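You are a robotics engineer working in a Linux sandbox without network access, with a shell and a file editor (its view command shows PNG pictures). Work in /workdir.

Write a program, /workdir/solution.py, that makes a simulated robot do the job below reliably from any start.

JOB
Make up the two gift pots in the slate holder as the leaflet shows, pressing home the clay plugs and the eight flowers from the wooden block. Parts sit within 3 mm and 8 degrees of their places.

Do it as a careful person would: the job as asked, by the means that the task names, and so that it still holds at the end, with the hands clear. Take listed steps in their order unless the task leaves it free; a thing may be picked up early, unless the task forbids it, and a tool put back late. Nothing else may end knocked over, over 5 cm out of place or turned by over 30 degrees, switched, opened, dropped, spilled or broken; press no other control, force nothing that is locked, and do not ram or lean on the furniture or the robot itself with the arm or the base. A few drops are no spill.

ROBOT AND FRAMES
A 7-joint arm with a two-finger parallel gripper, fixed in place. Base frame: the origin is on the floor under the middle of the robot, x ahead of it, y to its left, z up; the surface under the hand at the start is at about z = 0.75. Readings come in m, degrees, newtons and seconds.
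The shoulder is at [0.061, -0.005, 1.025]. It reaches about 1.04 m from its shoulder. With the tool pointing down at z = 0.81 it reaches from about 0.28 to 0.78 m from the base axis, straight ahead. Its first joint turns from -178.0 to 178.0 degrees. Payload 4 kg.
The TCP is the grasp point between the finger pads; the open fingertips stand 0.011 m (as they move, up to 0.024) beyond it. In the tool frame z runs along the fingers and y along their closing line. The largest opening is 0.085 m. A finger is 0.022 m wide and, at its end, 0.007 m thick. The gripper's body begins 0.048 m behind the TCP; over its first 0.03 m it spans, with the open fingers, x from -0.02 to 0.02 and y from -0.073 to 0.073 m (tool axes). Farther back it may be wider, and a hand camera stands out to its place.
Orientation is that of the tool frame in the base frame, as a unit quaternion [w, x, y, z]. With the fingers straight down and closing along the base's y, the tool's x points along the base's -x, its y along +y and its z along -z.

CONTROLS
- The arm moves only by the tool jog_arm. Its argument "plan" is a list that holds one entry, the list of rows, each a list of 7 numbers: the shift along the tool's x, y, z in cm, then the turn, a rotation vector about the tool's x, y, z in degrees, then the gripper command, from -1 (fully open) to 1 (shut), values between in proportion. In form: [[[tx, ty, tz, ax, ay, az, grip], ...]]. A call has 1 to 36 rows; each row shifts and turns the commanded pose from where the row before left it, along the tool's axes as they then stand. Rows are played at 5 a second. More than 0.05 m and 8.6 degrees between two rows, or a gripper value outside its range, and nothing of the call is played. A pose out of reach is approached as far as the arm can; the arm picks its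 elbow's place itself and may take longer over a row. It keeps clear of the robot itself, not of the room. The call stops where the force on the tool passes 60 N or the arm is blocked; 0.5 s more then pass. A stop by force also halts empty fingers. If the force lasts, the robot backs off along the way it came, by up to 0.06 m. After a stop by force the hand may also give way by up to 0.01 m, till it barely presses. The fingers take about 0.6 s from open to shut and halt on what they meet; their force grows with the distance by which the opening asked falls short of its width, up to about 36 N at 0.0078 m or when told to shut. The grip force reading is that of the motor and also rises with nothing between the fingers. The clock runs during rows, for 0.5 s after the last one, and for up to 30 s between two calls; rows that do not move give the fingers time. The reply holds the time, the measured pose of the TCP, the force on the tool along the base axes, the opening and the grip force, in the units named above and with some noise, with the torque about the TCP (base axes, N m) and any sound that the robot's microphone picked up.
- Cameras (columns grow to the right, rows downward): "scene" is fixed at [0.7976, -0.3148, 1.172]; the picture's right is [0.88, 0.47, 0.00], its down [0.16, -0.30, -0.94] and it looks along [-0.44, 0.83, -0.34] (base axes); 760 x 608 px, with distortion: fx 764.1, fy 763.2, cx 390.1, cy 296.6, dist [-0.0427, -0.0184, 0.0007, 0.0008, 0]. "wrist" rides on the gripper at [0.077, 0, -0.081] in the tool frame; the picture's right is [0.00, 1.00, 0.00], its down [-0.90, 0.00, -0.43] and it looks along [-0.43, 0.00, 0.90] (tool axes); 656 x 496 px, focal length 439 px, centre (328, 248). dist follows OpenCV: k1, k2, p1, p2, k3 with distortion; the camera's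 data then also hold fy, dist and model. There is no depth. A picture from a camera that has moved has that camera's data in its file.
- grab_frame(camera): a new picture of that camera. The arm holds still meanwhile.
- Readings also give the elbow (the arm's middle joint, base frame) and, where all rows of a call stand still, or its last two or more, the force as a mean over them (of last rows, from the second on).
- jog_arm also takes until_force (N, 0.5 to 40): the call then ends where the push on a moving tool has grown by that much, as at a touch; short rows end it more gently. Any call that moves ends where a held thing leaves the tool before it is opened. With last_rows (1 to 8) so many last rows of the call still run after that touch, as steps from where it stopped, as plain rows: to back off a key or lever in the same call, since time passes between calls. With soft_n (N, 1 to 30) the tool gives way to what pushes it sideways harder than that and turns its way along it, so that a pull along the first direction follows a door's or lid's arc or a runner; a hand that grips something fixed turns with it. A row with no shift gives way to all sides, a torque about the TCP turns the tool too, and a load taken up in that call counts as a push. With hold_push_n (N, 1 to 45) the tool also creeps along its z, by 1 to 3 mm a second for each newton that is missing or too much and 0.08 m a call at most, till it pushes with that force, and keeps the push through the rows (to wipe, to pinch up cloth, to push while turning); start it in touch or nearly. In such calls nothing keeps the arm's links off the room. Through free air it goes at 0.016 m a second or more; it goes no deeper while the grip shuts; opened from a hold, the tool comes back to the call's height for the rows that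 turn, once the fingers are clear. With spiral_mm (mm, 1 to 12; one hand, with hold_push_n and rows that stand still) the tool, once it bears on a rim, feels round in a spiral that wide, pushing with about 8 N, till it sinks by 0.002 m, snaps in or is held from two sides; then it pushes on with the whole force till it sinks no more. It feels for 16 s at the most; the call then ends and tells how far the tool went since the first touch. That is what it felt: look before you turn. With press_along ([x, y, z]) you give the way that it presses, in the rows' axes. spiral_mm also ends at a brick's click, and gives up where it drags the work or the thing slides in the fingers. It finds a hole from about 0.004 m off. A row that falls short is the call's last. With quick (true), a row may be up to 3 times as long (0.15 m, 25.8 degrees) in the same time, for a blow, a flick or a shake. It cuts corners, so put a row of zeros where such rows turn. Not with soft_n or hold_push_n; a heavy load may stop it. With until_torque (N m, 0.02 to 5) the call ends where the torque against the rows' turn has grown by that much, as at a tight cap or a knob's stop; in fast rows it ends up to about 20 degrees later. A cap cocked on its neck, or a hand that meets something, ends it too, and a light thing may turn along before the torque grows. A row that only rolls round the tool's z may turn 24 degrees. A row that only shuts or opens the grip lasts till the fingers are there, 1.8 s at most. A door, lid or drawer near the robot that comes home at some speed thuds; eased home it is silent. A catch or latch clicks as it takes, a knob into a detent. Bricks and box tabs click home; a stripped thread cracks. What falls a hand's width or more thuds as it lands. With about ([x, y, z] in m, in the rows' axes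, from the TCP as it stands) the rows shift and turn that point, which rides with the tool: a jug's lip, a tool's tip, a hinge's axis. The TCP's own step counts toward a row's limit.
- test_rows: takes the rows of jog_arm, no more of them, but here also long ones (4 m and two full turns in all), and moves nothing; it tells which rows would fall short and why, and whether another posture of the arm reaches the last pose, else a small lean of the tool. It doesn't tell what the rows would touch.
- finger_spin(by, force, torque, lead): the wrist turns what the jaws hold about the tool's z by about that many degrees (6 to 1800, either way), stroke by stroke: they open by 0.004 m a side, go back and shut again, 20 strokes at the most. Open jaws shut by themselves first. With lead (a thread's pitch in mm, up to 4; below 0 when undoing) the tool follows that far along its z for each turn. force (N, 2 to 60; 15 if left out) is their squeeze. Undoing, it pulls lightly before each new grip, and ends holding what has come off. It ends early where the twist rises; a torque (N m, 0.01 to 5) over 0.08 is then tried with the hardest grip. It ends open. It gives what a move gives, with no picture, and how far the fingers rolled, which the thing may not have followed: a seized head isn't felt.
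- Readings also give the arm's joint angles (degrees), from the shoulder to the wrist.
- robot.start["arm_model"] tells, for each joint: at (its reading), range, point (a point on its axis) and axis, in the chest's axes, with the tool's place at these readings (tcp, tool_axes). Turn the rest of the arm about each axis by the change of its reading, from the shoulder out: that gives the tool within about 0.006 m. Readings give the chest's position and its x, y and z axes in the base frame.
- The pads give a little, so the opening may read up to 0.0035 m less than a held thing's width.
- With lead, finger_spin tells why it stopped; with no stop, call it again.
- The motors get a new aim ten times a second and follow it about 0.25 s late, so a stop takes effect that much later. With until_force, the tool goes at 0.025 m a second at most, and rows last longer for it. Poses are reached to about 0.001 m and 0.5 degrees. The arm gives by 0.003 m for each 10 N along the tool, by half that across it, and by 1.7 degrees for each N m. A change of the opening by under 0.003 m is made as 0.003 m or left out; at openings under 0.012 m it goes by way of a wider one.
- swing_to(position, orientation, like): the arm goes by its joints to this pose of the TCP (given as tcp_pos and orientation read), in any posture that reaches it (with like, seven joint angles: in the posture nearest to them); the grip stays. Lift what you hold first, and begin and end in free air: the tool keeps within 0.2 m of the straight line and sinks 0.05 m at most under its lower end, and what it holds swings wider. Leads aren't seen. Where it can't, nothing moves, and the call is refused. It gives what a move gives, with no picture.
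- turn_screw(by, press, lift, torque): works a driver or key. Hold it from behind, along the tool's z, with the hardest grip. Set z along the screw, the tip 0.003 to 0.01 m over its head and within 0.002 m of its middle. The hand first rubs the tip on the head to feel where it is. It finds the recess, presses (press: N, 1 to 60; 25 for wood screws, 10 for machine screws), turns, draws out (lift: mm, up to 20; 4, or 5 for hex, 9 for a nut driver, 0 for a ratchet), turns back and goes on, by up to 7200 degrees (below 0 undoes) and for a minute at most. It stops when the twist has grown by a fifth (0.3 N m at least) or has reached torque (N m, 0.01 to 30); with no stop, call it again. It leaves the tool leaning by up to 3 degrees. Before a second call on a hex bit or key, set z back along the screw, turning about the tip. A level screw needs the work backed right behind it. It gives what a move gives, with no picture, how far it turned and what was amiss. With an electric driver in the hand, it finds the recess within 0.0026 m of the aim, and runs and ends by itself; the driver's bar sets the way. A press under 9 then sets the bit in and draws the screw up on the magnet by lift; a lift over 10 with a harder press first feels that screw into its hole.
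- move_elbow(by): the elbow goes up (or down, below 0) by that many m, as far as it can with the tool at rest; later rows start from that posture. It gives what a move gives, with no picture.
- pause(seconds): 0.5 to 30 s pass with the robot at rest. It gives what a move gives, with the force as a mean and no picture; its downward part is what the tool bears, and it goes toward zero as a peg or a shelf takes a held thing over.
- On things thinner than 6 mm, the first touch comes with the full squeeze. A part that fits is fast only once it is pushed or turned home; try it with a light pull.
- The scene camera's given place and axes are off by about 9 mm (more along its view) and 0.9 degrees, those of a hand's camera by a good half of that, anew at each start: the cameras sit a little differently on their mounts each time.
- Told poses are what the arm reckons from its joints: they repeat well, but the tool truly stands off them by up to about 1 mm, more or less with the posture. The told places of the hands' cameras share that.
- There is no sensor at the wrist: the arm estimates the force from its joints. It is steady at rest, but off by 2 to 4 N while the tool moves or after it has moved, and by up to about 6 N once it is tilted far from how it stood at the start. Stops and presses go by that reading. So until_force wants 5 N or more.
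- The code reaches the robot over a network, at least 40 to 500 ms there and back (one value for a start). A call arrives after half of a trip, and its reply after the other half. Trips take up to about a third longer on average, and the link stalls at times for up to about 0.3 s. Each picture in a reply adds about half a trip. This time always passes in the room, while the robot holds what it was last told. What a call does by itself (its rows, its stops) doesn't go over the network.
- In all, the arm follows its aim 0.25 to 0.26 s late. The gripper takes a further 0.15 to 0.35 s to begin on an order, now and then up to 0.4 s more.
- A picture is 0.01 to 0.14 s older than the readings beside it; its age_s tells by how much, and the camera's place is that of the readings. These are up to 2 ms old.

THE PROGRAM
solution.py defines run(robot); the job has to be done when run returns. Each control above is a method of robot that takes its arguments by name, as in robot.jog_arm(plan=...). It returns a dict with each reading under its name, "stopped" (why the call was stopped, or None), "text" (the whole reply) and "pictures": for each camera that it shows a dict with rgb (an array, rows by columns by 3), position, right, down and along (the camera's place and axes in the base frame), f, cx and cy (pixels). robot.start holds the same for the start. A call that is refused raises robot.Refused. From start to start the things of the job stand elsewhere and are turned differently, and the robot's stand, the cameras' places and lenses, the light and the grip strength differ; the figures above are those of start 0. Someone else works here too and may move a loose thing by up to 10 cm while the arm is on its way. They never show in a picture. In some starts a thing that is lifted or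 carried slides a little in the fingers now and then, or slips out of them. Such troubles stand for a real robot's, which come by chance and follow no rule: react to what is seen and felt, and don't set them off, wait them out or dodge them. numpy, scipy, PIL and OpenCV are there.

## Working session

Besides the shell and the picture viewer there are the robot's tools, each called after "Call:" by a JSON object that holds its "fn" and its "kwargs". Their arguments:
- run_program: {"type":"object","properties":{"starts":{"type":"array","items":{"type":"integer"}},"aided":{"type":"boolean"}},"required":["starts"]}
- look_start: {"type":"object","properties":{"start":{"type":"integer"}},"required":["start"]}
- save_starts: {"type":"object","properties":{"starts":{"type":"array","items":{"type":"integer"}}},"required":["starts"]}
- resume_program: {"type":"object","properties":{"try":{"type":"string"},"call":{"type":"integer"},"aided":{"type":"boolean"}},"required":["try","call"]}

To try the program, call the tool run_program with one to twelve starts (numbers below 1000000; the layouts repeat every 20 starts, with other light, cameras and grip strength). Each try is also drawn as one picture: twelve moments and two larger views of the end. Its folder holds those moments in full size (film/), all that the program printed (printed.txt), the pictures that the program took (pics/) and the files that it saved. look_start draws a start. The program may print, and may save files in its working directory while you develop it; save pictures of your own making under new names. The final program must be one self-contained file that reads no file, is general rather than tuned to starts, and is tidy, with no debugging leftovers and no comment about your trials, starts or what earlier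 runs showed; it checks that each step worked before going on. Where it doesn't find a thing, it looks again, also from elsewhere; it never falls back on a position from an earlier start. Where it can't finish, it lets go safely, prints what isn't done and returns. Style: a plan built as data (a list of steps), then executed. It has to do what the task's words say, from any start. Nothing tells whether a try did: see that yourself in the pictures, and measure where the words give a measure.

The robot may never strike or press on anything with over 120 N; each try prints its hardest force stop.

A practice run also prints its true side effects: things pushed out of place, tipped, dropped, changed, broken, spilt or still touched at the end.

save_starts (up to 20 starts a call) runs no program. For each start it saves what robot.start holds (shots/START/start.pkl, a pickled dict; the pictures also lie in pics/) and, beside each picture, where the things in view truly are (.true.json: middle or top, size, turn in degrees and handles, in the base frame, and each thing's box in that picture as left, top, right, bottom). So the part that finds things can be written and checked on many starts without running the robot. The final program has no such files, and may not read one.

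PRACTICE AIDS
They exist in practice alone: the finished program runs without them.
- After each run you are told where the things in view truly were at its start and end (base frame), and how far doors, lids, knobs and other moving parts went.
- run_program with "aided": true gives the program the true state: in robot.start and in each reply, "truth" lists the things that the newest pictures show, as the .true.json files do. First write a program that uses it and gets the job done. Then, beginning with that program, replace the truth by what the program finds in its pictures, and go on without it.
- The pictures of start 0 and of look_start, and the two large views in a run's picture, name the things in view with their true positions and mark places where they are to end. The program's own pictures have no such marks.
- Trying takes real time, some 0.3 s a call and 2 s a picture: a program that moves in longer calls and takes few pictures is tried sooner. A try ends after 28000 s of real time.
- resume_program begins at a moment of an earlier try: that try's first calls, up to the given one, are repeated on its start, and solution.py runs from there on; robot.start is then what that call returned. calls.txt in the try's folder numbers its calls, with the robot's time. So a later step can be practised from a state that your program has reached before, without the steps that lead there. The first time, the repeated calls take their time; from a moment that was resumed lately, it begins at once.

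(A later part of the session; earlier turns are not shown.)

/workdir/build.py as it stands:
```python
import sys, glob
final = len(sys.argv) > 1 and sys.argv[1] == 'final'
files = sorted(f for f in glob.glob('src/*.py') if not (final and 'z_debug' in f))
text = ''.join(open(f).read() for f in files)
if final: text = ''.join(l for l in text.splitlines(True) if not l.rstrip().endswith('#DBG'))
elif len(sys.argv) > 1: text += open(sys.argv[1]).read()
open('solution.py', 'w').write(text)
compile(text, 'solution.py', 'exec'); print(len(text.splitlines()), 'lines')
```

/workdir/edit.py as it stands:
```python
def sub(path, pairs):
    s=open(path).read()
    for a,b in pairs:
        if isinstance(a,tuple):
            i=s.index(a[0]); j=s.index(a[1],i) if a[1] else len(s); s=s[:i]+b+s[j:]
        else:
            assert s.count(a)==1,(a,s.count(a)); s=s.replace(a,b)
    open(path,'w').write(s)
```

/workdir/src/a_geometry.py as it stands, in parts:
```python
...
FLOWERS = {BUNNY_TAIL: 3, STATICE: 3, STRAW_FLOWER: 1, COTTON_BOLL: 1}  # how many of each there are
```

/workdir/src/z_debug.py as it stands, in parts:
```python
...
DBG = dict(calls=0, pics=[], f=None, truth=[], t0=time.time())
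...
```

```bash
cd /workdir && sed -n 1,380p src/e_job.py
```

```text
# ---------------------------------------------------------------- the work

HEADINGS = range(0, 360, 15)
SAFE_GAP = 0.012  # the room that the hand likes to have round it
RELEASE = 0.012  # how far the fingers open to let go
CUP_TILTS = {tilt: tilt / 8 for tilt in (0, 12, 20, 28, 36, 44, 52)}  # of the hand on an upright pot or plug, with their costs
FLOWER_TILTS = {tilt: abs(tilt) / 4 for tilt in (0, 8, 15, -15, -25)}


def likest(options, T):
    """Of (tool pose, cost) pairs, the pose that is turned most like T."""
    return min((S for S, _ in options), key=lambda S: norm(S[:3, :3] - T[:3, :3]))


def can_stand(hold):
    """Whether a part, held like this, can be stood up with the hand clear of the board."""
    return apply(inverse(hold), np.vstack(HAND_BOXES))[:, 2].min() > 0.025


class Worker:
    """Carries out the steps of the plan."""

    def __init__(self, robot):
        self.robot, self.arm, self.bench = robot, Arm(robot), Bench()
        self.held, self.hold = None, None  # the part in the fingers, and its pose in the tool frame
        self.width = 0  # the opening at which they hold it

    # ---- getting about

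    def cheapest(self, options, width, without=None, standoff=0.0, sequel=None):
        """Of (tool pose, cost) pairs the cheapest within reach, with its cost.

        Lack of room for the hand adds to the cost, and so does what sequel(pose) gives for the move that is to follow.
        """
        obstacles = self.bench.obstacles(without) if self.bench.poses else np.zeros((0, 3))
        priced = [(T, cost + abs(roll_of(T)) / 200 + abs(roll_of(T) - roll_of(self.arm.at)) / 200) for T, cost in options]
        choice, least = None, np.inf
        for T, cost in sorted(priced, key=lambda option: option[1]):
            if cost < least and within_reach(T) and within_reach(raised(T, standoff)):
                gap = min(clearance(T, width, obstacles), SAFE_GAP)
                cost += 2.5 * (SAFE_GAP - gap) / (max(gap, 0) + 0.001)
                cost += sequel(T) if sequel and cost < least else 0
                choice, least = (T, cost) if cost < least else (choice, least)
        return choice, least

    def choose(self, options, width, without=None, standoff=0.0, sequel=None):
        choice, _ = self.cheapest(options, width, without, standoff, sequel)
        if choice is None:
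            raise Setback("out of reach")
        debug("choose", choice[:3, 3], "roll", roll_of(choice), "lean", 180 - tilt_of(choice), "gap", clearance(choice, width, self.bench.obstacles(without)) if self.bench.poses else 1, "cost", _)  #DBG
        return choice

    def travel(self, goal):
        """Up, across and down, with the hand and its load clear of all that stands near the way."""
        arm = self.arm
        load = [apply(self.hold, self.held.shape.body)] if self.held else []
        points = np.vstack(finger_boxes(arm.width) + HAND_BOXES + load)
        hang = max(-(points @ T[2, :3]).min() for T in (arm.at, goal))
        z = self.bench.highest_between(arm.at[:3, 3], goal[:3, 3]) + hang + 0.02
        start, end = (drawn_in(at_height(T, max(z, T[2, 3]))) for T in (arm.at, goal))
        arm.move(start, start, end, end, end, goal)
        for T in (arm.at, start):
            if arm.met_something() or alike(arm.at, goal, 0.04) and not arm.is_twisted():
                break
            arm.move(drawn_in(at_height(T, max(z + 0.05, T[2, 3]))))
            arm.swing_to(drawn_in(raised(end, 0.05)))
            arm.move(end, end, goal)
        self.check_grip()
        if arm.met_something() or not alike(arm.at, goal, 0.04):
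            raise Setback("the arm was stopped on its way")
        if not alike(arm.at, goal, 0.004):
            arm.move(goal)

    def vantage(self, eyes, target):
        """A tool pose that puts the camera at one of the eyes, the first preferred, with the target well in view."""
        options = []
        for rank, eye in enumerate(eyes):
            for heading in HEADINGS:
                R = hand_down(heading, 25)
                sight = (R @ TOLD_MOUNT[:3, :3]).T @ (target - eye)
                options.append((pose(eye - R @ TOLD_MOUNT[:3, 3], R), rank + 4 * max(0, sight[1] / sight[2] - 0.15)))
        return self.choose(options, OPEN)

    def above(self, spot, height, aside=(0, 0, 0)):
        """A tool pose for looking down on a spot, from as nearly overhead (or this far aside) as the arm can."""
        out = np.r_[spot[:2] - SHOULDER[:2], 0]
        eyes = [SHOULDER + unit(out) * r + aside for r in np.linspace(norm(out), 0.5, 6)]
        return self.vantage([np.r_[eye[:2], BOARD_TOP + height] for eye in eyes], np.r_[spot[:2], BOARD_TOP])

    def look_from(self, tool):
        self.travel(tool)
        return self.look()

    def look(self):
        """A picture in which the part in the fingers has been checked, and then blanked out."""
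        view = self.arm.look()
        self.check_grip()
        if not self.held:
            return view
        if self.held in FLOWERS: debug_hold(self, self.hold)  #DBG
        if self.held not in FLOWERS:
            self.check_hold(view)
        return view.without([apply(view.tool @ self.hold, hull) for hull in self.held.shape.hulls])

    def lookouts(self, part):
        """Where to look for a part: where it was last, then places all over the board."""
        last = [self.bench.poses[part][:3, 3]] if part in self.bench.poses else []
        spots = apply(self.bench.board, grid((-0.18, -0.36, 0.05, 0.27), (-0.06, 0.1), [0]))
        return last + sorted(spots, key=lambda spot: norm(spot - last[0]) if last else 0)

    def seek(self, part):
        for spot in self.lookouts(part):
            if self.bench.find(part, [self.look_from(self.above(spot, 0.48 if self.held else 0.4))]):
                return
        raise Setback(f"the {part.name} is not to be seen")

    def locate(self, flower):
        """Look for a fallen flower from three sides, first from high up and then closely. True if it is found."""
        bench = self.bench

        def views(spot, height):
            out = unit((spot - SHOULDER) * [1, 1, 0])
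            return [self.look_from(self.above(spot, height, turn("z", a) @ out * height / 4)) for a in (70, 180, -70)]

        for spot in self.lookouts(flower):
            if bench.find_flower(flower, views(spot, 0.42), 0.3):
                spot = apply(bench.poses[flower], 0.7 * flower.waist * UP)
                if bench.find_flower(flower, views(spot, 0.27 + (spot[2] - BOARD_TOP) / 2), 0.4):
                    return True
        return False

    def approach(self, part, options, width, standoff, without=None, sequel=None):
        """Look at a part from over the best of the tool poses that options() gives, following it if it has moved.

        Gives that tool pose, brought up to date.
        """
        for _ in range(4):
            goal = self.choose(options(), width, without, standoff, sequel)
            if self.bench.confirm(part, self.look_from(raised(goal, standoff))):
                return likest(options(), goal)
            self.seek(HOLDER if part in self.bench.seated else part)
        raise Setback(f"the {part.name} does not stay in sight")

    # ---- the first look round

    def survey(self):
        """Find the board and all that stands on it. The scene camera points roughly at the work."""
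        arm, bench = self.arm, self.bench
        scene = self.robot.start["pictures"]["scene"]
        eye, along = np.array(scene["position"]), np.array(scene["along"])
        ahead = bearing(eye + along * (0.9 - eye[2]) / along[2] - SHOULDER)
        arm.calibrate()
        arm.move(at_height(arm.at, 1.16))
        views = []
        for offset in (-25, 0, 25, 50, -50):
            tool = self.above(SHOULDER + turn("z", ahead + offset) @ [0.55, 0, 0], 0.55)
            arm.swing_to(tool)
            views.append(self.look_from(tool))
            if len(views) >= 3 and bench.find_board(views):
                break
        else:
            raise Setback("the board is not to be seen")
        parts = (HOLDER, BLOCK, BLUE_POT, GREEN_PLUG, BROWN_PLUG, WHITE_POT)
        for part in [part for part in parts if not bench.find(part, views)]:
            self.seek(part)

    def true_up_camera(self):
        """A thing must seem to be in the same place with the hand turned either way: adjust the camera's mount so."""
        arm, bench = self.arm, self.bench
        part = min((HOLDER, BLOCK), key=lambda part: abs(norm((bench.poses[part][:3, 3] - SHOULDER)[:2]) - 0.45))
        out = (bench.poses[part][:3, 3] - SHOULDER) * [1, 1, 0]
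        spot = np.r_[SHOULDER[:2] + unit(out[:2]) * np.clip(norm(out), 0.35, 0.64), 0.96]
        places, slopes = [], []
        for side in (90, -90):
            view = self.look_from(pose(spot, hand_down(bearing(out) + side)))
            if not bench.confirm(part, view):
                self.seek(part)
                raise Setback(f"the {part.name} has moved")
            places.append(middle(part.shape, bench.poses[part]))
            slopes.append(np.cross(view.tool[:3, :2].T, places[-1] - view.tool[:3, 3]).T[:2])
        error = np.r_[np.degrees(np.linalg.solve(slopes[0] - slopes[1], (places[1] - places[0])[:2])), 0]
        debug("true up", error)  #DBG
        if norm(error) > 2:
            raise Setback(f"the {part.name} has moved")
        arm.mount = pose(rotation=turn(error, norm(error))) @ arm.mount

    def count_flowers(self):
        self.survey_rack()
        if any(self.bench.has_lost(flower) for flower in FLOWERS):
            raise Setback("not all flowers are to be seen")

    def survey_rack(self):
        for _ in range(3):
            view = self.look_from(self.above(self.bench.poses[BLOCK][:3, 3], 0.4))
            if self.bench.confirm(BLOCK, view):
                return self.bench.read_rack(view)
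            self.seek(BLOCK)
        raise Setback("the flower block does not stay in sight")

    def face_holder(self):
        """The holder's front is the side with the lettering; left and right are as seen from there."""
        bench = self.bench
        for sideways in (0, 0.1, -0.1):
            for _ in range(2):
                holder = bench.poses[HOLDER] = bench.poses[HOLDER] @ pose(rotation=turn("z", 180))
                eyes = apply(holder, [(sideways, -0.042 - slope * h, h) for slope in (0.48, 0.38) for h in (0.4, 0.32, 0.25)])
                view = self.look_from(self.vantage(eyes, holder[:3, 3]))
                if not bench.confirm(HOLDER, view):
                    self.seek(HOLDER)
                elif lettering(view, bench.poses[HOLDER]) > 0.25:
                    debug("lettering", lettering(view, bench.poses[HOLDER]))  #DBG
                    return
        raise Setback("the holder's lettering is not to be seen")

    # ---- taking and letting go

    def grasps(self, part, T):
        """Tool poses that take a part at pose T by its waist, with their costs."""
        waist, axis, options = apply(T, part.waist * UP), T[:3, 2], []
        depth = 0.01 if part in FLOWERS else 0.013 if part.shape is POT else 0.005
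        if tilt_of(T) < 20:
            tilts = FLOWER_TILTS if part in FLOWERS else CUP_TILTS
            return [(holding(waist, hand_down(heading, tilt), part.width, depth), cost)
                    for heading in HEADINGS for tilt, cost in tilts.items()]
        for heading, tilt in grid(bearing(axis) + np.array([0, 180]), span(48, 4)):
            grasp = holding(apply(T, 0.046 * UP), hand_down(heading, tilt), part.width, 0.012)
            options.append((grasp, abs(tilt) / 30 + (0 if can_stand(inverse(grasp) @ T) else 15)))
        return options

    def fallen_grasps(self, flower):
        """Ways to take a fallen flower: across its head, by its stem, and by its head end to end.

        Each is given as the opening that holds it, and tool poses with their costs.
        """
        T, floor = self.bench.poses[flower], self.bench.floor_under(flower)
        head, axis, length = middle(flower.shape, T), T[:3, 2], 2 * (flower.shape.height - flower.waist)

        def way(points, turns, width, depth, extra):
            options = []
            for point in points:
                for heading, tilt in grid(bearing(axis) + np.array(turns), span(24, 6)):
                    grasp = holding(point, hand_down(heading, tilt), width, depth)
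                    lowest = apply(grasp, np.vstack(finger_boxes(width)))[:, 2].min()
                    options.append((raised(grasp, max(0, floor - lowest)), extra + abs(tilt) / 4))
            return width, options

        stem = [head - axis * d for d in np.arange(length / 2 + 0.013, flower.waist - 0.01, 0.008)]
        beside = [head + np.cross(UP, axis) * d for d in span(0.006, 0.003)]
        return [way([head], (0, 180) if tilt_of(T) > 30 else HEADINGS, flower.width, 0.01, 0),
                way(stem, (0, 180), STEM_WIDTH, 0.005, 8), way(beside, (90, -90), length - 0.001, 0.001, 25)]

    def grips(self):
        return abs(self.arm.width - self.width) < min(0.0035, self.width / 2)

    def close_on(self, part, T, grasp, width=None):
        """Go down to the grasp and shut the fingers on the part at pose T."""
        arm, self.width = self.arm, width or part.width
        arm.move(backed(grasp, 0.05))
        if arm.feel_toward(grasp, 8) > 0.005:
            raise Setback(f"something is in the way to the {part.name}")
        arm.centre_on(grasp)
        arm.squeeze(self.width, fully=part not in FLOWERS)
        if not self.grips():
            raise Setback(f"the fingers did not get the {part.name}")
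        self.held, self.hold = part, inverse(arm.at) @ T
        self.hold[1, 3] -= apply(self.hold, part.waist * UP)[1]

    def pick(self, part, sequel):
        """Take a loose part, standing or lying, after a fresh look at it. sequel(hold) prices what is to follow."""
        arm, bench, opening = self.arm, self.bench, min(part.width + 0.022, OPEN)
        arm.open_to(opening)
        grasp = self.approach(part, lambda: self.grasps(part, bench.poses[part]), opening, 0.07, part,
                              lambda grasp: sequel(inverse(grasp) @ bench.poses[part]))
        self.close_on(part, bench.poses[part], grasp)
        del bench.poses[part]
        arm.move(raised(arm.at, 0.02), step=0.01)

    def check_grip(self):
        """If the held part has gone, note where it may have landed."""
        part = self.held
        if part and not self.grips():
            self.bench.poses[part], self.held = pose([*self.arm.at[:2, 3], BOARD_TOP]), None
            raise Setback(f"the {part.name} slipped out of the fingers")

    def check_hold(self, view):
        """See whether a pot or plug has slid in the fingers."""
        shape, T = self.held.shape, view.tool @ self.hold
        slides = grid(span(0.006, 0.001), [0], span(0.012, 0.001)) @ view.tool[:3, :3].T
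        slid, _ = best_near(shape, T, slides, span(12, 3), [view], 3, view.tool[:3, 1], coarse=True)
        (seen, score), = best([fit(shape, T, [view], LOOSE), fit(shape, slid, [view], LOOSE, (10, 6, 4, 3, 2))], 1)
        debug_fit(self.bench, self.held, seen, score, view)  #DBG
        debug_hold(self, inverse(view.tool) @ seen)  #DBG
        if score > SURE and (norm(seen[:3, 3] - T[:3, 3]) > 0.0025 or angle(seen[:3, 2], T[:3, 2]) > 2):
            self.hold = inverse(view.tool) @ seen

    def let_go(self):
        """Open the fingers and lift them clear. Gives the pose at which the part was left."""
        arm, T = self.arm, self.arm.at @ self.hold
        arm.open_to(self.width + RELEASE)
        self.held = None
        arm.move(raised(arm.at, 0.07), step=0.02)
        return T

    def set_aside(self):
        """Put the held part on a free spot of the board: upright if the hand can do that, else lying as it is."""
        arm, bench, part = self.arm, self.bench, self.held
        upright = can_stand(self.hold) and part not in FLOWERS

        def over_origin():
            R = (arm.at @ self.hold)[:3, :3]
            R = aligning(R[:, 2], UP) @ R if upright else R
            body = part.shape.body @ R.T
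            return pose(-np.r_[body[:, :2].mean(axis=0), body[:, 2].min()], R) @ inverse(self.hold)

        spots = apply(bench.board, grid(span(0.28, 0.04), span(0.12, 0.03), [BOARD.height]))
        room = cdist(spots[:, :2], np.vstack(bench.bodies())[:, :2]).min(axis=1)
        out = norm((spots - SHOULDER)[:, :2], axis=1)
        costs = 4 * norm(spots - arm.at[:3, 3], axis=1) + 60 * np.maximum(0, 0.08 - room) + 20 * np.maximum(0, out - 0.55)
        turns = [pose(rotation=turn("z", heading)) @ over_origin() for heading in HEADINGS]
        options = [(pose(spot) @ T, cost) for spot, cost in zip(spots[room > 0.045], costs[room > 0.045]) for T in turns]
        self.look_from(raised(self.choose(options, OPEN, standoff=0.08), 0.08))
        goal = pose([*middle(part.shape, arm.at @ self.hold)[:2], BOARD_TOP]) @ over_origin()
        arm.move(raised(goal, 0.065))
        slack = middle(part.shape, goal @ self.hold)[2] - BOARD_TOP - part.shape.radius if part in FLOWERS else 0
        arm.feel_toward(raised(goal, -0.004 - slack), 6)
        bench.poses[part] = self.let_go()

    def press(self, home, snaps, limit):
        """Push toward the tool pose home in small steps, till there is one more snap than these or the force is at its limit."""
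        arm = self.arm
        for _ in range(20):
            if arm.snaps > snaps or arm.push > limit:
                return True
            if arm.at[2, 3] < home[2, 3] - 0.003:
                break
            arm.move(at_height(home, arm.at[2, 3] - 0.0015))
        return False

    def press_from_above(self, plug, top, limit, without):
        """Press with the shut fingers on the point that top() gives. True if what is there went home."""
        arm = self.arm

        def touches():
            return [(holding(top(), hand_down(heading, tilt), 0, 0), tilt / 4) for heading in HEADINGS for tilt in (0, 10, 20)]

        arm.open_to(0)
        goal, snaps = self.approach(plug, touches, 0, 0.06, without), arm.snaps
        arm.move(raised(goal, 0.01))
        arm.feel_toward(raised(goal, -0.003), 6)
        home = self.press(raised(goal, -0.002), snaps, limit)
        arm.move(raised(goal, 0.06))
        return home

    # ---- pots and plugs

    def put_in(self, part, side):
        """Set a pot into a socket, or a plug into the pot there with one hole to the front."""
        arm, bench = self.arm, self.bench

        def seatings(hold):
            yaws = yaw_of(bench.poses[HOLDER]) + np.array((0, 120, 240) if part.shape is PLUG else HEADINGS)
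            return [(pose(bench.seat(part, side) + 0.004 * UP, turn("z", yaw)) @ inverse(hold), 0) for yaw in yaws]

        def can_be_seated(hold):
            return any(within_reach(T) and within_reach(raised(T, 0.09)) for T, _ in seatings(hold))

        for _ in range(4):
            if not self.held:
                self.pick(part, lambda hold: 0 if tilt_of(bench.poses[part]) > 20 or can_be_seated(hold) else 50)
            if tilt_of(arm.at @ self.hold) < 40 and can_be_seated(self.hold):
                break
            self.set_aside()
        else:
            raise Setback(f"the {part.name} cannot be held so as to go in")
        goal = self.approach(HOLDER, lambda: seatings(self.hold), part.width + RELEASE, 0.08)
        arm.move(raised(goal, 0.05))
        if arm.feel_toward(raised(goal, -0.008), 6) > 0.016:
            raise Setback(f"the {part.name} does not go in")
```

```bash
cd /workdir && sed -n 381,720p src/e_job.py; cat src/z_debug.py
```

```text
        arm.move(at_height(goal, arm.at[2, 3]))
        bench.poses[part] = pose(bench.seat(part, side), turn("z", yaw_of(self.let_go())))
        bench.seated[part] = side
        if not self.sits_right(part, self.look()):
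            del bench.seated[part]
            raise Setback(f"the {part.name} does not sit right")

    def sits_right(self, part, view):
        bench = self.bench
        if not bench.confirm(part, view, 0.006):
            return False
        off = bench.poses[part][:3, 3] - bench.seat(part, bench.seated[part])
        skew = bench.skew(part) if part.shape is PLUG else 0
        debug("sits", part.name, off * 1000, skew)  #DBG
        return norm(off[:2]) < 0.003 and abs(off[2]) < 0.005 and abs(skew) < 4

    def press_plug(self, plug):
        if not self.press_from_above(plug, lambda: apply(self.bench.poses[plug], HOLES["middle"]), 32, plug):
            raise Setback(f"the {plug.name} did not go home")
        self.sits_right(plug, self.look())  #DBG

    # ---- flowers

    def draw_out_of(self, base):
        """Lift the held flower out of its hole. If the stem binds and takes the base along, put both back."""
        arm, flower, grasp = self.arm, self.held, self.arm.at
        arm.move(raised(grasp, 0.012), step=0.006)
        if not self.bench.is_unmoved(base, self.look()):
            arm.move(grasp, step=0.004)
            self.let_go()
            raise Setback(f"the {flower.name} sticks in the {base.name}")
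        arm.move(raised(grasp, 0.028), step=0.008)

    def draw_flower(self, flower, sequel):
        """Draw a flower of this kind out of the block, holding it by its head."""
        arm, bench, opening = self.arm, self.bench, flower.width + 0.02
        hole = next(hole for hole in bench.rack if bench.rack[hole] is flower)
        arm.open_to(opening)
        grasp = self.approach(BLOCK, lambda: self.grasps(flower, bench.in_rack(hole)), opening, 0.09, hole,
                              lambda grasp: sequel(inverse(grasp) @ bench.in_rack(hole)))
        del bench.rack[hole]
        self.close_on(flower, bench.in_rack(hole), grasp)
        self.draw_out_of(BLOCK)
        self.look()  #DBG

    def retrieve(self, flower):
        """Take up a fallen flower across its head. If that cannot be done where it is, it is first laid on a free spot."""
        arm, bench = self.arm, self.bench
        for _ in range(3):
            ways = [(*self.cheapest(options, width + RELEASE, flower, 0.07), width) for width, options in self.fallen_grasps(flower)]
            grasp, _, width = min(ways, key=lambda way: way[1])
            debug("ways", [(round(c, 1), round(w * 1000, 1)) for _, c, w in ways], "tilt", 0 if grasp is None else 180 - tilt_of(grasp))  #DBG
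            if grasp is None:
                raise Setback(f"the {flower.name} is out of reach")
            arm.open_to(width + RELEASE)
            self.travel(raised(grasp, 0.07))
            self.close_on(flower, bench.poses[flower], grasp, width)
            del bench.poses[flower]
            arm.move(raised(arm.at, 0.03), step=0.01)
            self.look()  #DBG
            if width > STEM_WIDTH and abs(self.hold[1, 2]) < 0.25:
                return
            self.set_aside()
            if not self.locate(flower):
                break
        raise Setback(f"the {flower.name} cannot be taken by its head")

    def account_for(self, flower, place):
        """A missing flower may be in the block after all, stand in the hole that it was meant for, or have fallen."""
        bench = self.bench
        self.survey_rack()
        if bench.has_lost(flower):
            view = self.look_from(self.above(bench.poses[HOLDER][:3, 3], 0.35))
            if not bench.confirm(HOLDER, view):
                self.seek(HOLDER)
            if self.locate(flower):
                off = middle(flower.shape, bench.poses[flower]) - middle(flower.shape, bench.in_plug(*place))
                if norm(off[:2]) > 0.004 or off[2] < -0.005:
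                    return self.retrieve(flower)
                bench.planted[place] = flower
            elif not self.note_planted(flower, place, view):
                raise Setback(f"the {flower.name} is not to be seen")
        bench.poses.pop(flower, None)

    def swivel_stem(self, sequel):
        """Swivel a flower that was picked up lying between the fingers, by bearing its stem's end against the board's edge."""
        arm, bench, flower, hold = self.arm, self.bench, self.held, self.hold
        bend = np.degrees(np.arctan2(-hold[0, 2], -hold[2, 2]))
        holds = {tilt: turned(hold, apply(hold, flower.waist * UP), turn("y", -bend - tilt)) for tilt in FLOWER_TILTS}
        tilt = min(holds, key=lambda tilt: FLOWER_TILTS[tilt] + sequel(holds[tilt]))

        def starts():
            ways = [(spot, hand_down(bearing(out * bend), slant * np.sign(bend) - bend), slant)
                    for spot, out in bench.board_edges() for slant in (25, 32, 39, 46)]
            return [(pose(spot + 0.0035 * UP - R @ hold[:3, 3], R), slant / 10) for spot, R, slant in ways]

        def arc(start):
            axis, slant = start[:3, 1], bend + np.degrees(np.arcsin(start[2, 0]))
            tip, head = apply(start @ hold, [0 * UP, flower.waist * UP])
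            return [turned(turned(start, head, turn(axis, s * (bend + tilt))), tip, turn(axis, -s * slant))
                    for s in np.linspace(0, 1, 7)]

        def price(start):
            stretch = 30 * max(0, norm((start[:3, 3] - SHOULDER)[:2]) - 0.55)
            return 5 * norm(start[:3, 3] - arm.at[:3, 3]) + stretch + self.cheapest([(arc(start)[-1], 0)], flower.width)[1]

        chosen = self.choose(starts(), flower.width, None, 0.05, price)
        bench.refit_board(self.look_from(self.above(chosen[:3, 3], 0.3)))
        start = min((T for T, _ in starts()), key=lambda T: norm(T - chosen))
        off_edge = pose(0.01 * np.sign(bend) * np.cross(start[:3, 1], UP)) @ start
        debug("swivel", bend, tilt, start[:3, 3], off_edge[:3, 3], arc(start)[-1][:3, 3], 180 - tilt_of(start))  #DBG
        self.travel(raised(off_edge, 0.02))
        if not arm.move(off_edge):
            raise Setback("the board's edge is out of reach")
        arm.move(*arc(start), step=0.004)
        self.note_stem_end(apply(start, hold[:3, 3]), arm.at)
        arm.move(raised(arm.at, 0.02))

    def note_stem_end(self, point, tool):
        """With the tool at this pose the held flower's stem is known to run from its head toward the point."""
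        T = tool @ self.hold
        head = middle(self.held.shape, T)
        debug_hold(self, inverse(tool) @ turned(T, head, aligning(T[:3, 2], head - point)))  #DBG
        self.hold = inverse(tool) @ turned(T, head, aligning(T[:3, 2], head - point))

    def sight_stem(self, near):
        """Hold the flower before the bare board, near this tool pose, and see where its stem ends."""
        bench, flower = self.bench, self.held
        near = pose([*near[:2, 3], 1.0], aligning(near[:3, 2], -UP) @ near[:3, :3])
        things = np.vstack(bench.bodies())
        options = []
        for shift in disc(0.15, 0.025):
            T = pose(shift) @ near
            eye, tip = (T @ self.arm.mount)[:3, 3], (T @ self.hold)[:3, 3]
            ray = unit(tip - eye)
            behind = apply(inverse(bench.board), eye + ray * (BOARD_TOP - eye[2]) / ray[2])
            room = min(norm(np.cross(things - eye, ray), axis=1).min(), (BOARD.size / 2 - np.abs(behind))[:2].min())
            options.append((T, 5 * norm(shift) + 100 * max(0, 0.04 - room)))
        view = self.look_from(self.choose(options, flower.width))
        tip, head = apply(view.tool @ self.hold, [0 * UP, flower.waist * UP])
        pixel = stem_tip(view, head, tip)
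        if pixel is not None:
            eye, ray = view.camera[:3, 3], view.ray(pixel)
            end = eye + ray * ((head - eye) @ ray + np.sqrt(max(0, flower.waist ** 2 - norm(np.cross(head - eye, ray)) ** 2)))
            if angle(end - head, tip - head) < 30:
                return self.note_stem_end(end, view.tool)
        self.set_aside()
        raise Setback(f"the stem of the {flower.name} did not hang as it should")

    def plantings(self, hold, plug, hole):
        """Tool poses that have a stem, held like this, home in its hole."""
        foot = self.bench.in_plug(plug, hole)[:3, 3]
        outward = yaw_of(self.bench.poses[plug]) + bearing(HOLES[hole])
        stem = hand_down(outward) @ hold[:3, 2]
        upright = turn(np.cross(stem, UP), max(0, angle(stem, UP) - 1.5)) @ hand_down(outward)
        return [(pose(foot - R @ hold[:3, 3], R), 0) for R in (turn("z", heading) @ upright for heading in HEADINGS)]

    def aim(self, plug, hole):
        """Bring the held flower's stem over its hole by sight. Gives the tool pose at which it is home."""
        bench, flower, width = self.bench, self.held, self.held.width + RELEASE / 2
        for _ in range(3):
            self.sight_stem(self.choose(self.plantings(self.hold, plug, hole), width, plug, 0.06))
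            home = self.approach(plug, lambda: self.plantings(self.hold, plug, hole), width, 0.06, plug)
            if not self.arm.move(raised(home, PLANTED_DEPTH + 0.008), step=0.015):
                raise Setback(f"the arm does not get over the {plug.name}")
            view = self.look()
            if not bench.stem_strays(flower, view.tool @ self.hold, view):
                break
        if not bench.confirm(plug, view, 0.003):
            raise Setback(f"the {plug.name} has moved")
        error = bench.in_plug(plug, hole)[:3, 3] - (view.tool @ self.hold)[:3, 3]
        debug("aim", error * 1000)  #DBG
        return pose(error) @ view.tool

    def insert(self, plug, hole):
        """Feel the held flower's stem into its hole, and push it till it snaps or slides in the fingers."""
        arm, bench, flower = self.arm, self.bench, self.held
        home, snaps = self.aim(plug, hole), arm.snaps
        arm.move(raised(home, PLANTED_DEPTH + 0.006))
        idle = arm.push
        for _ in range(4):
            before = arm.at[2, 3]
            left = arm.feel_toward(raised(home, 0.001), 5, step=0.0015)
            if left < 0.002 or arm.snaps > snaps or before - arm.at[2, 3] < 0.0006:
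                break
        if left > 0.008 and arm.snaps == snaps and self.grips():
            short = PLANTED_DEPTH - 0.001 - (arm.at[2, 3] - home[2, 3])
            debug("short", short * 1000)  #DBG
            self.hold = inverse(arm.at) @ raised(arm.at @ self.hold, short if short > -0.009 else 0)
            raise Setback(f"the {flower.name} does not go in")
        if self.grips():
            self.press(home, snaps, 22)
        debug("depth", (home[2, 3] - arm.at[2, 3] + PLANTED_DEPTH) * 1000, "snap", arm.snaps - snaps)  #DBG
        if arm.snaps == snaps and self.grips():
            if arm.push < idle + 3 or bench.stem_strays(flower, arm.at @ self.hold, arm.look()):
                raise Setback(f"the stem of the {flower.name} has missed its hole")

    def check_upright(self, place):
        """A flower that is home stands upright. One that leans is drawn out again."""
        arm, bench, flower = self.arm, self.bench, self.bench.planted[place]
        opening = flower.width + RELEASE
        arm.open_to(opening)
        self.approach(place[0], lambda: self.grasps(flower, bench.in_plug(*place)), opening, 0.06, place)
        T = bench.leaning(place, self.look())
        if tilt_of(T) > 3.5:
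            del bench.planted[place]
            self.close_on(flower, T, likest(self.grasps(flower, T), arm.at))
            self.draw_out_of(place[0])
            raise Setback(f"the {flower.name} stood askew in its hole")

    def note_planted(self, flower, place, view):
        """Whether the view shows the flower's head over its hole. If so it is noted as standing there."""
        bench = self.bench
        debug("head", bench.has_colour(flower, bench.in_plug(*place), [view]))  #DBG
        if bench.has_colour(flower, bench.in_plug(*place), [view]) > 0.3:
            bench.planted[place] = flower
        return place in bench.planted

    def plant(self, flower, plug, hole):
        """Set a flower into its hole, see that it stands there, and press it till it snaps home."""
        arm, bench, place, snaps = self.arm, self.bench, (plug, hole), self.arm.snaps

        def price(hold):
            return self.cheapest(self.plantings(hold, plug, hole), flower.width + RELEASE / 2, plug, 0.07)[1]

        if not self.held and bench.has_lost(flower):
            self.account_for(flower, place)
        if place not in bench.planted:
            if not self.held:
                self.draw_flower(flower, price)
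            if abs(self.hold[0, 2]) > 0.7:
                self.swivel_stem(price)
            self.insert(plug, hole)
            self.let_go()
            if not self.note_planted(flower, place, self.look()):
                raise Setback(f"the {flower.name} does not stand in its hole")
        if arm.snaps > snaps:
            return
        self.check_upright(place)
        if not self.press_from_above(plug, lambda: apply(bench.in_plug(*place), flower.shape.height * UP), 20, place):
            del bench.planted[place]
            raise Setback(f"the {flower.name} did not go home")
        if arm.snaps == snaps:
            self.check_upright(place)

    def square_up(self, plug):
        """Planting can nudge a pot round in its socket. If it has, turn it back by its middle flower."""
        arm, bench, place = self.arm, self.bench, (plug, "middle")
        flower = bench.planted[place]
        opening = flower.width + 0.02

        def grasps():
            return self.grasps(flower, bench.in_plug(*place))

        for leeway in (3, 4, 5):
            arm.open_to(opening)
            self.approach(HOLDER, grasps, opening, 0.06, place)
            view = self.look()
            if not bench.confirm(plug, view):
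                raise Setback(f"the {plug.name} is not to be seen")
            bench.turn_to_holes(plug, view)
            debug("skew", bench.skew(plug))  #DBG
            if abs(bench.skew(plug)) < leeway:
                return
            self.close_on(flower, bench.in_plug(*place), likest(grasps(), arm.at))
            arm.move(turned(arm.at, bench.poses[plug][:3, 3], turn("z", -bench.skew(plug))))
            self.let_go()
        raise Setback(f"the {plug.name} stays askew")

    # ---- after a setback, and at the end

    def recover(self):
        """Come up clear of everything, with the fingers open unless they hold a part."""
        arm = self.arm
        if not self.held and arm.width < OPEN - 0.025:
            arm.open_to(arm.width + 0.02)
        arm.move(at_height(arm.at, max(arm.at[2, 3], 0.95)), step=0.02)

    def finish(self):
        """Put down what is still held, and lift the hand away."""
        self.recover()
        if self.held:
            self.set_aside()
        self.arm.open_to(OPEN)
        self.arm.move(at_height(self.arm.at, max(self.arm.at[2, 3], 1.05)))
        self.look_from(self.above(self.bench.poses[HOLDER][:3, 3], 0.4))  #DBG


# ---------------------------------------------------------------- the plan

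OUTER_HOLES = ("front", "back left", "back right")
PLAN = [
    ("look over the bench", Worker.survey, ()),
    ("true up the camera", Worker.true_up_camera, ()),
    ("count the flowers", Worker.count_flowers, ()),
    ("find the holder's front", Worker.face_holder, ()),
    ("white pot into the left socket", Worker.put_in, (WHITE_POT, "left")),
    ("blue pot into the right socket", Worker.put_in, (BLUE_POT, "right")),
    ("green plug into the white pot", Worker.put_in, (GREEN_PLUG, "left")),
    ("press the green plug home", Worker.press_plug, (GREEN_PLUG,)),
    ("brown plug into the blue pot", Worker.put_in, (BROWN_PLUG, "right")),
    ("press the brown plug home", Worker.press_plug, (BROWN_PLUG,)),
    *[(f"bunny tail into the green plug, {hole}", Worker.plant, (BUNNY_TAIL, GREEN_PLUG, hole)) for hole in OUTER_HOLES],
    *[(f"statice into the brown plug, {hole}", Worker.plant, (STATICE, BROWN_PLUG, hole)) for hole in OUTER_HOLES],
    ("cotton boll into the green plug, middle", Worker.plant, (COTTON_BOLL, GREEN_PLUG, "middle")),
    ("straw flower into the brown plug, middle", Worker.plant, (STRAW_FLOWER, BROWN_PLUG, "middle")),
    ("see that the white pot faces the front", Worker.square_up, (GREEN_PLUG,)),
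    ("see that the blue pot faces the front", Worker.square_up, (BROWN_PLUG,)),
]
TRIES = 8


def carry_out(worker, name, action, arguments):
    for _ in range(TRIES):
        try:
            debug("=====", name); debug_state(worker, name)  #DBG
            worker.arm.raise_elbow()
            action(worker, *arguments)
            return True
        except (Setback, worker.robot.Refused) as setback:
            print(f"{name}: {setback}")
            debug("SETBACK", setback)  #DBG
            with suppress(worker.robot.Refused):
                worker.recover()
    return False


def run(robot):
    worker, steps = Worker(robot), list(PLAN)
    while steps and carry_out(worker, *steps[0]):
        steps.pop(0)
    carry_out(worker, "clear the hand", Worker.finish, ())
    print("Not done: " + "; ".join(name for name, *_ in steps) if steps else "Both gift pots are made up.")


import pickle, time
np.set_printoptions(precision=4, suppress=True, linewidth=200)
DBG = dict(calls=0, pics=[], f=None, truth=[], t0=time.time())
def debug(*a):
    if DBG['f'] is None: DBG['f'] = open('debug.txt', 'w', buffering=1)
    def f(x):
        if isinstance(x, (float, np.floating)): return '%.3g' % x
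        if isinstance(x, list): return '[' + ' '.join(f(y) for y in x) + ']'
        if isinstance(x, np.ndarray): return str(np.round(x, 4) if np.abs(x).max() < 1.3 else np.round(x, 1))
        return str(x)
    print(DBG['calls'], *[f(x) for x in a], file=DBG['f'])
def debug_reply(arm):
    r = arm.reply
    if r is not arm.robot.start: DBG['calls'] += 1
    extra = [l[:170] for l in r['text'].split('\n') if not l.startswith(('t:', 'tcp_pos', 'orientation', 'wrist_', 'gripper_', 'joint', 'elbow', 'chest', 'mean force', 'truth'))]
    debug('  jog', '%.0f' % r['t'], np.round(arm.at[:3, 3] * 1000, 1), 'F', np.round(r['wrist_force'], 1).tolist(), 'w', arm.width * 1000, 'g', r['gripper_force'], 'J', np.round(r['joint angles'][2:]).astype(int), *extra)
def debug_picture(arm, reply):
    DBG['calls'] += 1; DBG['truth'] = reply.get('truth') or []; DBG['recent'] = (DBG.get('recent', []) + [DBG['truth']])[-3:]
    with open('views.pkl', 'ab') as f: pickle.dump((DBG['calls'], arm.mount, arm.width, DBG['truth'], arm.at[:3, 3]), f)
def near_truth(part, c):
    key = {'slate holder': 'slate', 'flower block': 'flower block', 'white pot': 'white gift', 'blue pot': 'blue gift', 'green plug': 'green clay', 'brown plug': 'brown clay'}.get(part.name, 'wired ' + part.name)
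    ts = [t for t in DBG['truth'] if t['name'].startswith(key)]
    return min(ts, key=lambda t: norm(c - t['centre'])) if ts else None
def centre(shape, T): return apply(T, [0, 0, shape.height / 2])
def debug_fit(bench, part, T, score, view):
    c = centre(part.shape, T); t = near_truth(part, c)
    debug('fit', part.name, c, 'yaw %.1f tilt %.1f' % (yaw_of(T), tilt_of(T)), 'score', score, *(('err', np.round((c - t['centre']) * 1000, 1).tolist(), wrap(yaw_of(T) - t['yaw'], 60), t['tilt']) if t else ()))
def debug_tip(view, olive, guess, tip, gain):
    debug('tip', guess, tip - guess, 'gain', gain)
def debug_hold(w, H):
    p = w.held; c = centre(p.shape, w.arm.at @ H); t = near_truth(p, c)
    debug('hold', p.name, np.round(H[:3, 3] * 1000, 1).tolist(), 'change', np.round((H[:3, 3] - w.hold[:3, 3]) * 1000, 1).tolist(), angle(H[:3, 2], w.hold[:3, 2]),
          *(('truth in hand', np.round(apply(inverse(w.arm.at), t['centre']) * 1000, 1).tolist(), 'mine', np.round(centre(p.shape, H) * 1000, 1).tolist(), 'tilt', t['tilt']) if t else ()))

ALL = {p.name: p for p in (HOLDER, BLOCK, WHITE_POT, BLUE_POT, GREEN_PLUG, BROWN_PLUG, *FLOWERS)}
def debug_state(w, name):
    b = w.bench; L = lambda a: None if a is None else np.array(a).tolist()
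    S = dict(call=DBG['calls'], step=name, mount=L(w.arm.mount), grip=w.arm.grip, board=L(b.board), grey=L(b.grey), poses={p.name: L(T) for p, T in b.poses.items()},
             seated={p.name: s for p, s in b.seated.items()}, rack={h: f.name for h, f in b.rack.items()}, planted={(p.name, h): f.name for (p, h), f in b.planted.items()},
             held=w.held and w.held.name, hold=L(w.hold))
    with open('states.txt', 'a') as f: print(repr(S), file=f)
def resumed(robot, S):
    w = Worker(robot); b = w.bench; A = lambda a: None if a is None else np.array(a)
    w.arm.mount, w.arm.grip, b.board, b.grey = A(S['mount']), S['grip'], A(S['board']), A(S['grey'])
    b.poses = {ALL[p]: A(T) for p, T in S['poses'].items()}; b.seated = {ALL[p]: s for p, s in S['seated'].items()}
    b.rack = {h: ALL[f] for h, f in S['rack'].items()}; b.planted = {(ALL[p], h): ALL[f] for (p, h), f in S['planted'].items()}
    w.held, w.hold = ALL.get(S['held']), A(S['hold']); w.width = w.held.width if w.held else 0; DBG['calls'] = S['call']
    return w, PLAN[[s[0] for s in PLAN].index(S['step']):]
```

```bash
cd /workdir && python3 - <<'E'
from edit import sub
sub('src/z_debug.py', [("ts = [t for t in DBG['truth'] if t['name'].startswith(key)]", "ts = [t for t in (DBG['truth'] if part not in FLOWERS else sum(DBG.get('recent', []), [])) if t['name'].startswith(key)]")])
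E
python3 build.py hook_drop2.py; cat t_drop.py; cat end_check.py
```

```text
1702 lines
import sys,re
from util import *
ims=[]
for run in sys.argv[1:]:
    L=open(f'runs/{run}/debug.txt').read().split('\n'); V=views(run)
    drops=[i for i,l in enumerate(L) if 'PRACTICE' in l]+[len(L)]
    for a,b in zip(drops,drops[1:]):
        seg=L[a:b]; sb=[l for l in seg if 'SETBACK' in l][1:]
        finds=[l for l in seg if ' find ' in l]
        fits=[l for l in seg if re.match(r'\d+ fit (bunny|statice|cotton|straw)',l)]
        print(run[-3:],seg[0].split()[0],'|',finds[0][:60] if finds else '','|',fits[0][:120] if fits else '','|',sb[0][:45] if sb else 'ok',len(sb))
        if sb:
            n=int((fits or finds or sb)[0].split()[0])
            if n in V:
                im=V[n][0]['rgb'].copy(); cv2.putText(im,f'{run[-3:]} {n}',(5,30),0,1,(255,0,0),2); ims.append(im)
sheet(ims[:24],'v/a.png',6,0.5)
import sys,glob,pickle,numpy as np
def load(d):
    L=[]
    with open(d+'/views.pkl','rb') as f:
        while True:
            try: L.append(pickle.load(f))
            except EOFError: break
    return L
def judge(tr):
    H=[t for t in tr if t['name'].startswith('slate')]
    if not H: return 'no holder'
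    H=H[0]; a=np.radians(H['yaw']); R=np.array([[np.cos(a),np.sin(a),0],[-np.sin(a),np.cos(a),0],[0,0,1]])
    outer=[15*np.array([np.cos(b),np.sin(b)]) for b in np.radians([-90,30,150])]
    want={'white':[(-52,0,796)],'blue':[(52,0,796)],'green':[(-52,0,802)],'brown':[(52,0,802)],
      'wired bunny':[(-52+x,y,854) for x,y in outer],'wired statice':[(52+x,y,851) for x,y in outer],'wired cotton':[(-52,0,869)],'wired straw':[(52,0,868)]}
    out=[]
    for k,ps in want.items():
        got=[(R@(np.subtract(t['centre'],[*H['centre'][:2],0])*1000),t) for t in tr if t['name'].startswith(k)]
        for p in ps:
            if not got: out.append(k+' unseen'); continue
            q,t=min(got,key=lambda g:np.linalg.norm(g[0]-p)); e=q-p
            s='%s %.1f'%(k.split()[-1][:3],np.hypot(*e[:2]))
            if abs(e[2])>0.5: s+=' Z%+.0f'%e[2]
            if t.get('tilt',0)>0: s+=' T%d'%t['tilt']
            if k in('green','brown'): s+=' %+d°'%((t['yaw']-H['yaw']+60)%120-60)
            out.append(s)
    return ' | '.join(out)
if __name__=='__main__':
  for d in sorted(sum([glob.glob(f'runs/{a}_*') for a in sys.argv[1:]],[])):
    print(d[5:],judge(load(d)[-1][3]))
```

Call:
{"fn": "run_program", "kwargs": {"starts": [142,143,144,145], "aided": true}}

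```text
start 142: the program ran to its end; ended at 1616 s after 850 calls; force stops 0; side effects: none; picture: runs/053_start142/film.png
truly, at the start (base frame, m): slate pot holder middle [0.415, 0.547, 0.774], turned -43.0 degrees; white gift pot middle [0.031, 0.554, 0.786], turned -166.0 degrees; blue gift pot middle [0.257, 0.421, 0.786], turned 134.0 degrees; green clay plug middle [0.106, 0.675, 0.788], turned -94.0 degrees; wired bunny tail middle [0.455, 0.242, 0.801], turned -42.0 degrees; wired bunny tail middle [0.534, 0.239, 0.801], turned -42.0 degrees; wired bunny tail middle [0.523, 0.316, 0.801], turned -42.0 degrees; wired cotton boll middle [0.6, 0.312, 0.815], turned -42.0 degrees; brown clay plug middle [0.182, 0.569, 0.788], turned 80.0 degrees; wired statice sprig middle [0.5, 0.202, 0.798], turned -42.0 degrees; wired statice sprig middle [0.489, 0.279, 0.798], turned -42.0 degrees; wired statice sprig middle [0.567, 0.276, 0.798], turned -42.0 degrees; wired straw flower middle [0.555, 0.352, 0.814], turned -42.0 degrees; flower block middle [0.528, 0.277, 0.771], turned -42.0 degrees
truly, at the end (base frame, m): slate pot holder middle [0.416, 0.547, 0.774], turned -43.0 degrees; white gift pot middle [0.378, 0.584, 0.796], turned 162.0 degrees; blue gift pot middle [0.452, 0.511, 0.796], turned 117.0 degrees; green clay plug middle [0.378, 0.584, 0.802], turned -168.0 degrees; wired bunny tail middle [0.392, 0.579, 0.854], turned 5.0 degrees; wired bunny tail middle [0.367, 0.574, 0.854], turned 37.0 degrees; wired bunny tail middle [0.375, 0.598, 0.854], turned 129.0 degrees; wired cotton boll middle [0.606, 0.428, 0.76], turned -110.0 degrees; brown clay plug middle [0.452, 0.511, 0.802], turned 74.0 degrees; wired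 statice sprig middle [0.442, 0.5, 0.851], turned -51.0 degrees; wired statice sprig middle [0.467, 0.506, 0.851], turned -38.0 degrees; wired statice sprig middle [0.449, 0.525, 0.851], turned 94.0 degrees; wired straw flower middle [0.452, 0.511, 0.868], turned 73.0 degrees; gift pot pair leaflet middle [0.6, 0.614, 0.883], turned -45.0 degrees; grey project board middle [0.343, 0.445, 0.754], turned -42.0 degrees; flower block middle [0.527, 0.278, 0.771], turned -42.0 degrees
white pot into the left socket: the fingers did not get the white pot
bunny tail into the green plug, back right: the bunny tail sticks in the flower block
statice into the brown plug, front: the stem of the statice sprig has missed its hole
cotton boll into the green plug, middle: something is in the way to the cotton boll
cotton boll into the green plug, middle: something is in the way to the cotton boll
cotton boll into the green plug, middle: something is in the way to the cotton boll
straw flower into the brown plug, middle: the straw flower does not go in
Not done: ['cotton boll into the green plug, middle']

start 143: the program ran to its end; ended at 1490 s after 819 calls; force stops 0; side effects: none; picture: runs/053_start143/film.png
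truly, at the start (base frame, m): slate pot holder middle [0.365, 0.491, 0.774], turned 106.0 degrees; white gift pot middle [0.162, 0.523, 0.786], turned 64.0 degrees; blue gift pot middle [0.222, 0.702, 0.786], turned 40.0 degrees; green clay plug middle [0.242, 0.806, 0.788], turned -52.0 degrees; wired bunny tail middle [0.493, 0.292, 0.801], turned -44.0 degrees; wired bunny tail middle [0.571, 0.287, 0.801], turned -44.0 degrees; wired bunny tail middle [0.562, 0.364, 0.801], turned -44.0 degrees; wired cotton boll middle [0.638, 0.359, 0.815], turned -44.0 degrees; brown clay plug middle [0.27, 0.612, 0.788], turned -46.0 degrees; wired statice sprig middle [0.537, 0.251, 0.798], turned -44.0 degrees; wired statice sprig middle [0.527, 0.328, 0.798], turned -44.0 degrees; wired statice sprig middle [0.605, 0.323, 0.798], turned -44.0 degrees; wired straw flower middle [0.595, 0.401, 0.814], turned -44.0 degrees; flower block middle [0.566, 0.326, 0.771], turned -44.0 degrees; grey project board middle [0.385, 0.498, 0.754], turned -44.0 degrees
truly, at the end (base frame, m): slate pot holder middle [0.365, 0.491, 0.774], turned 106.0 degrees; white gift pot middle [0.38, 0.442, 0.796], turned 22.0 degrees; blue gift pot middle [0.351, 0.542, 0.796], turned 25.0 degrees; green clay plug middle [0.38, 0.442, 0.802], turned -13.0 degrees; wired bunny tail middle [0.394, 0.446, 0.854], turned -53.0 degrees; wired bunny tail middle [0.377, 0.427, 0.854], turned 100.0 degrees; wired bunny tail middle [0.369, 0.452, 0.854], turned -5.0 degrees; wired cotton boll middle [0.38, 0.442, 0.869], turned 68.0 degrees; brown clay plug middle [0.351, 0.542, 0.802], turned -16.0 degrees; wired statice sprig middle [0.341, 0.553, 0.851], turned 37.0 degrees; wired statice sprig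 middle [0.366, 0.546, 0.851], turned -146.0 degrees; wired statice sprig middle [0.347, 0.527, 0.851], turned -143.0 degrees; wired straw flower middle [0.351, 0.542, 0.868], turned 66.0 degrees; grey project board middle [0.385, 0.498, 0.754], turned -44.0 degrees; flower block middle [0.566, 0.326, 0.771], turned -44.0 degrees; gift pot pair leaflet middle [0.611, 0.682, 0.883], turned -45.0 degrees
statice into the brown plug, back left: the statice sprig is not to be seen
Not done: []

start 144: the program ran to its end; ended at 1924 s after 901 calls; force stops 0; side effects: none; picture: runs/053_start144/film.png
truly, at the start (base frame, m): slate pot holder middle [0.393, 0.325, 0.774], turned -129.0 degrees; white gift pot middle [0.136, 0.543, 0.786], turned -163.0 degrees; blue gift pot middle [0.216, 0.345, 0.786], turned -116.0 degrees; green clay plug middle [0.24, 0.605, 0.788], turned -126.0 degrees; wired bunny tail middle [0.454, 0.171, 0.801], turned -44.0 degrees; wired bunny tail middle [0.532, 0.166, 0.801], turned -44.0 degrees; wired bunny tail middle [0.523, 0.243, 0.801], turned -44.0 degrees; wired cotton boll middle [0.6, 0.238, 0.815], turned -44.0 degrees; brown clay plug middle [0.038, 0.446, 0.788], turned -129.0 degrees; wired statice sprig middle [0.498, 0.13, 0.798], turned -44.0 degrees; wired statice sprig middle [0.489, 0.207, 0.798], turned -44.0 degrees; wired statice sprig middle [0.567, 0.202, 0.798], turned -44.0 degrees; wired straw flower middle [0.557, 0.279, 0.814], turned -44.0 degrees; flower block middle [0.527, 0.205, 0.771], turned -44.0 degrees
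truly, at the end (base frame, m): slate pot holder middle [0.393, 0.325, 0.774], turned -129.0 degrees; white gift pot middle [0.425, 0.367, 0.796], turned 161.0 degrees; blue gift pot middle [0.361, 0.284, 0.796], turned -139.0 degrees; green clay plug middle [0.425, 0.367, 0.802], turned -132.0 degrees; wired bunny tail middle [0.318, 0.472, 0.763], turned 102.0 degrees; wired bunny tail middle [0.414, 0.377, 0.854], turned 56.0 degrees; wired bunny tail middle [0.439, 0.371, 0.854], turned 142.0 degrees; wired cotton boll middle [0.425, 0.367, 0.869], turned -30.0 degrees; brown clay plug middle [0.361, 0.284, 0.802], turned -129.0 degrees; wired statice sprig middle [0.349, 0.293, 0.851], turned -139.0 degrees; wired statice sprig middle [0.374, 0.29, 0.851], turned 180.0 degrees; wired statice sprig middle [0.358, 0.269, 0.851], turned -110.0 degrees; wired straw flower middle [0.361, 0.284, 0.868], turned -45.0 degrees; grey project board middle [0.346, 0.377, 0.754], turned -44.0 degrees; flower block middle [0.527, 0.205, 0.771], turned -44.0 degrees; gift pot pair leaflet middle [0.606, 0.54, 0.883], turned -45.0 degrees
bunny tail into the green plug, front: the bunny tail did not go home
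bunny tail into the green plug, front: the stem of the bunny tail has missed its hole
bunny tail into the green plug, front: the stem of the bunny tail has missed its hole
bunny tail into the green plug, back left: the stem of the bunny tail has missed its hole
bunny tail into the green plug, back left: the stem of the bunny tail has missed its hole
bunny tail into the green plug, back right: the stem of the bunny tail has missed its hole
statice into the brown plug, front: the fingers did not get the statice sprig
Not done: ['bunny tail into the green plug, front']

start 145: the program crashed; ended at 577 s after 316 calls; force stops 0; side effects: gift tail is still touched; picture: runs/053_start145/film.png
truly, at the start (base frame, m): slate pot holder middle [0.419, 0.043, 0.774], turned -82.0 degrees; white gift pot middle [0.456, 0.404, 0.776], turned 180.0 degrees; blue gift pot middle [0.309, 0.287, 0.786], turned -60.0 degrees; green clay plug middle [0.613, 0.154, 0.788], turned 151.0 degrees; wired bunny tail middle [0.393, -0.202, 0.801], turned -90.0 degrees; wired bunny tail middle [0.443, -0.262, 0.801], turned -90.0 degrees; wired bunny tail middle [0.493, -0.203, 0.801], turned -90.0 degrees; wired cotton boll middle [0.542, -0.262, 0.815], turned -90.0 degrees; brown clay plug middle [0.365, 0.412, 0.772], turned -108.0 degrees; wired statice sprig middle [0.393, -0.262, 0.798], turned -90.0 degrees; wired statice sprig middle [0.443, -0.202, 0.798], turned -90.0 degrees; wired statice sprig middle [0.493, -0.262, 0.798], turned -90.0 degrees; wired straw flower middle [0.542, -0.202, 0.814], turned -90.0 degrees; statice sprig middle [0.591, 0.499, 0.793], turned 180.0 degrees; grey project board middle [0.469, 0.018, 0.754], turned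 -90.0 degrees
truly, at the end (base frame, m): slate pot holder middle [0.419, 0.043, 0.774], turned -82.0 degrees; white gift pot middle [0.412, 0.094, 0.796], turned 129.0 degrees; blue gift pot middle [0.427, -0.008, 0.796], turned -111.0 degrees; green clay plug middle [0.412, 0.094, 0.802], turned 162.0 degrees; wired bunny tail middle [0.393, -0.202, 0.801], turned -90.0 degrees; wired bunny tail middle [0.422, 0.083, 0.854], turned -149.0 degrees; wired bunny tail middle [0.32, 0.259, 0.938], turned -119.0 degrees; brown clay plug middle [0.427, -0.008, 0.802], turned 158.0 degrees; wired statice sprig middle [0.393, -0.262, 0.798], turned -90.0 degrees; wired statice sprig middle [0.443, -0.202, 0.798], turned -90.0 degrees; wired statice sprig middle [0.493, -0.262, 0.798], turned -90.0 degrees; grey project board middle [0.469, 0.018, 0.754], turned -90.0 degrees; statice sprig middle [0.591, 0.499, 0.793], turned 180.0 degrees; small cotton boll middle [0.587, 0.509, 0.788], turned 180.0 degrees; seed head middle [0.606, 0.496, 0.794], turned 180.0 degrees; flat-back gem middle [0.589, 0.483, 0.752], turned 180.0 degrees
bunny tail into the green plug, back left: the arm was stopped on its way
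bunny tail into the green plug, back left: the arm was stopped on its way
bunny tail into the green plug, back left: the arm was stopped on its way
Traceback (most recent call last):
  File "solution.py", line 1696, in run
    if worker.held: worker.set_aside()
                    ~~~~~~~~~~~~~~~~^^
  File "solution.py", line 1231, in set_aside
    self.look_from(raised(self.choose(options, OPEN, standoff=0.08), 0.08))
    ~~~~~~~~~~~~~~^^^^^^^^^^^^^^^^^^^^^^^^^^^^^^^^^^^^^^^^^^^^^^^^^^^^^^^^^
  File "solution.py", line 1001, in look_from
    self.travel(tool)
    ~~~~~~~~~~~^^^^^^
  File "solution.py", line 980, in travel
    raise Setback("the arm was stopped on its way")
<run_path>.Setback: the arm was stopped on its way
```

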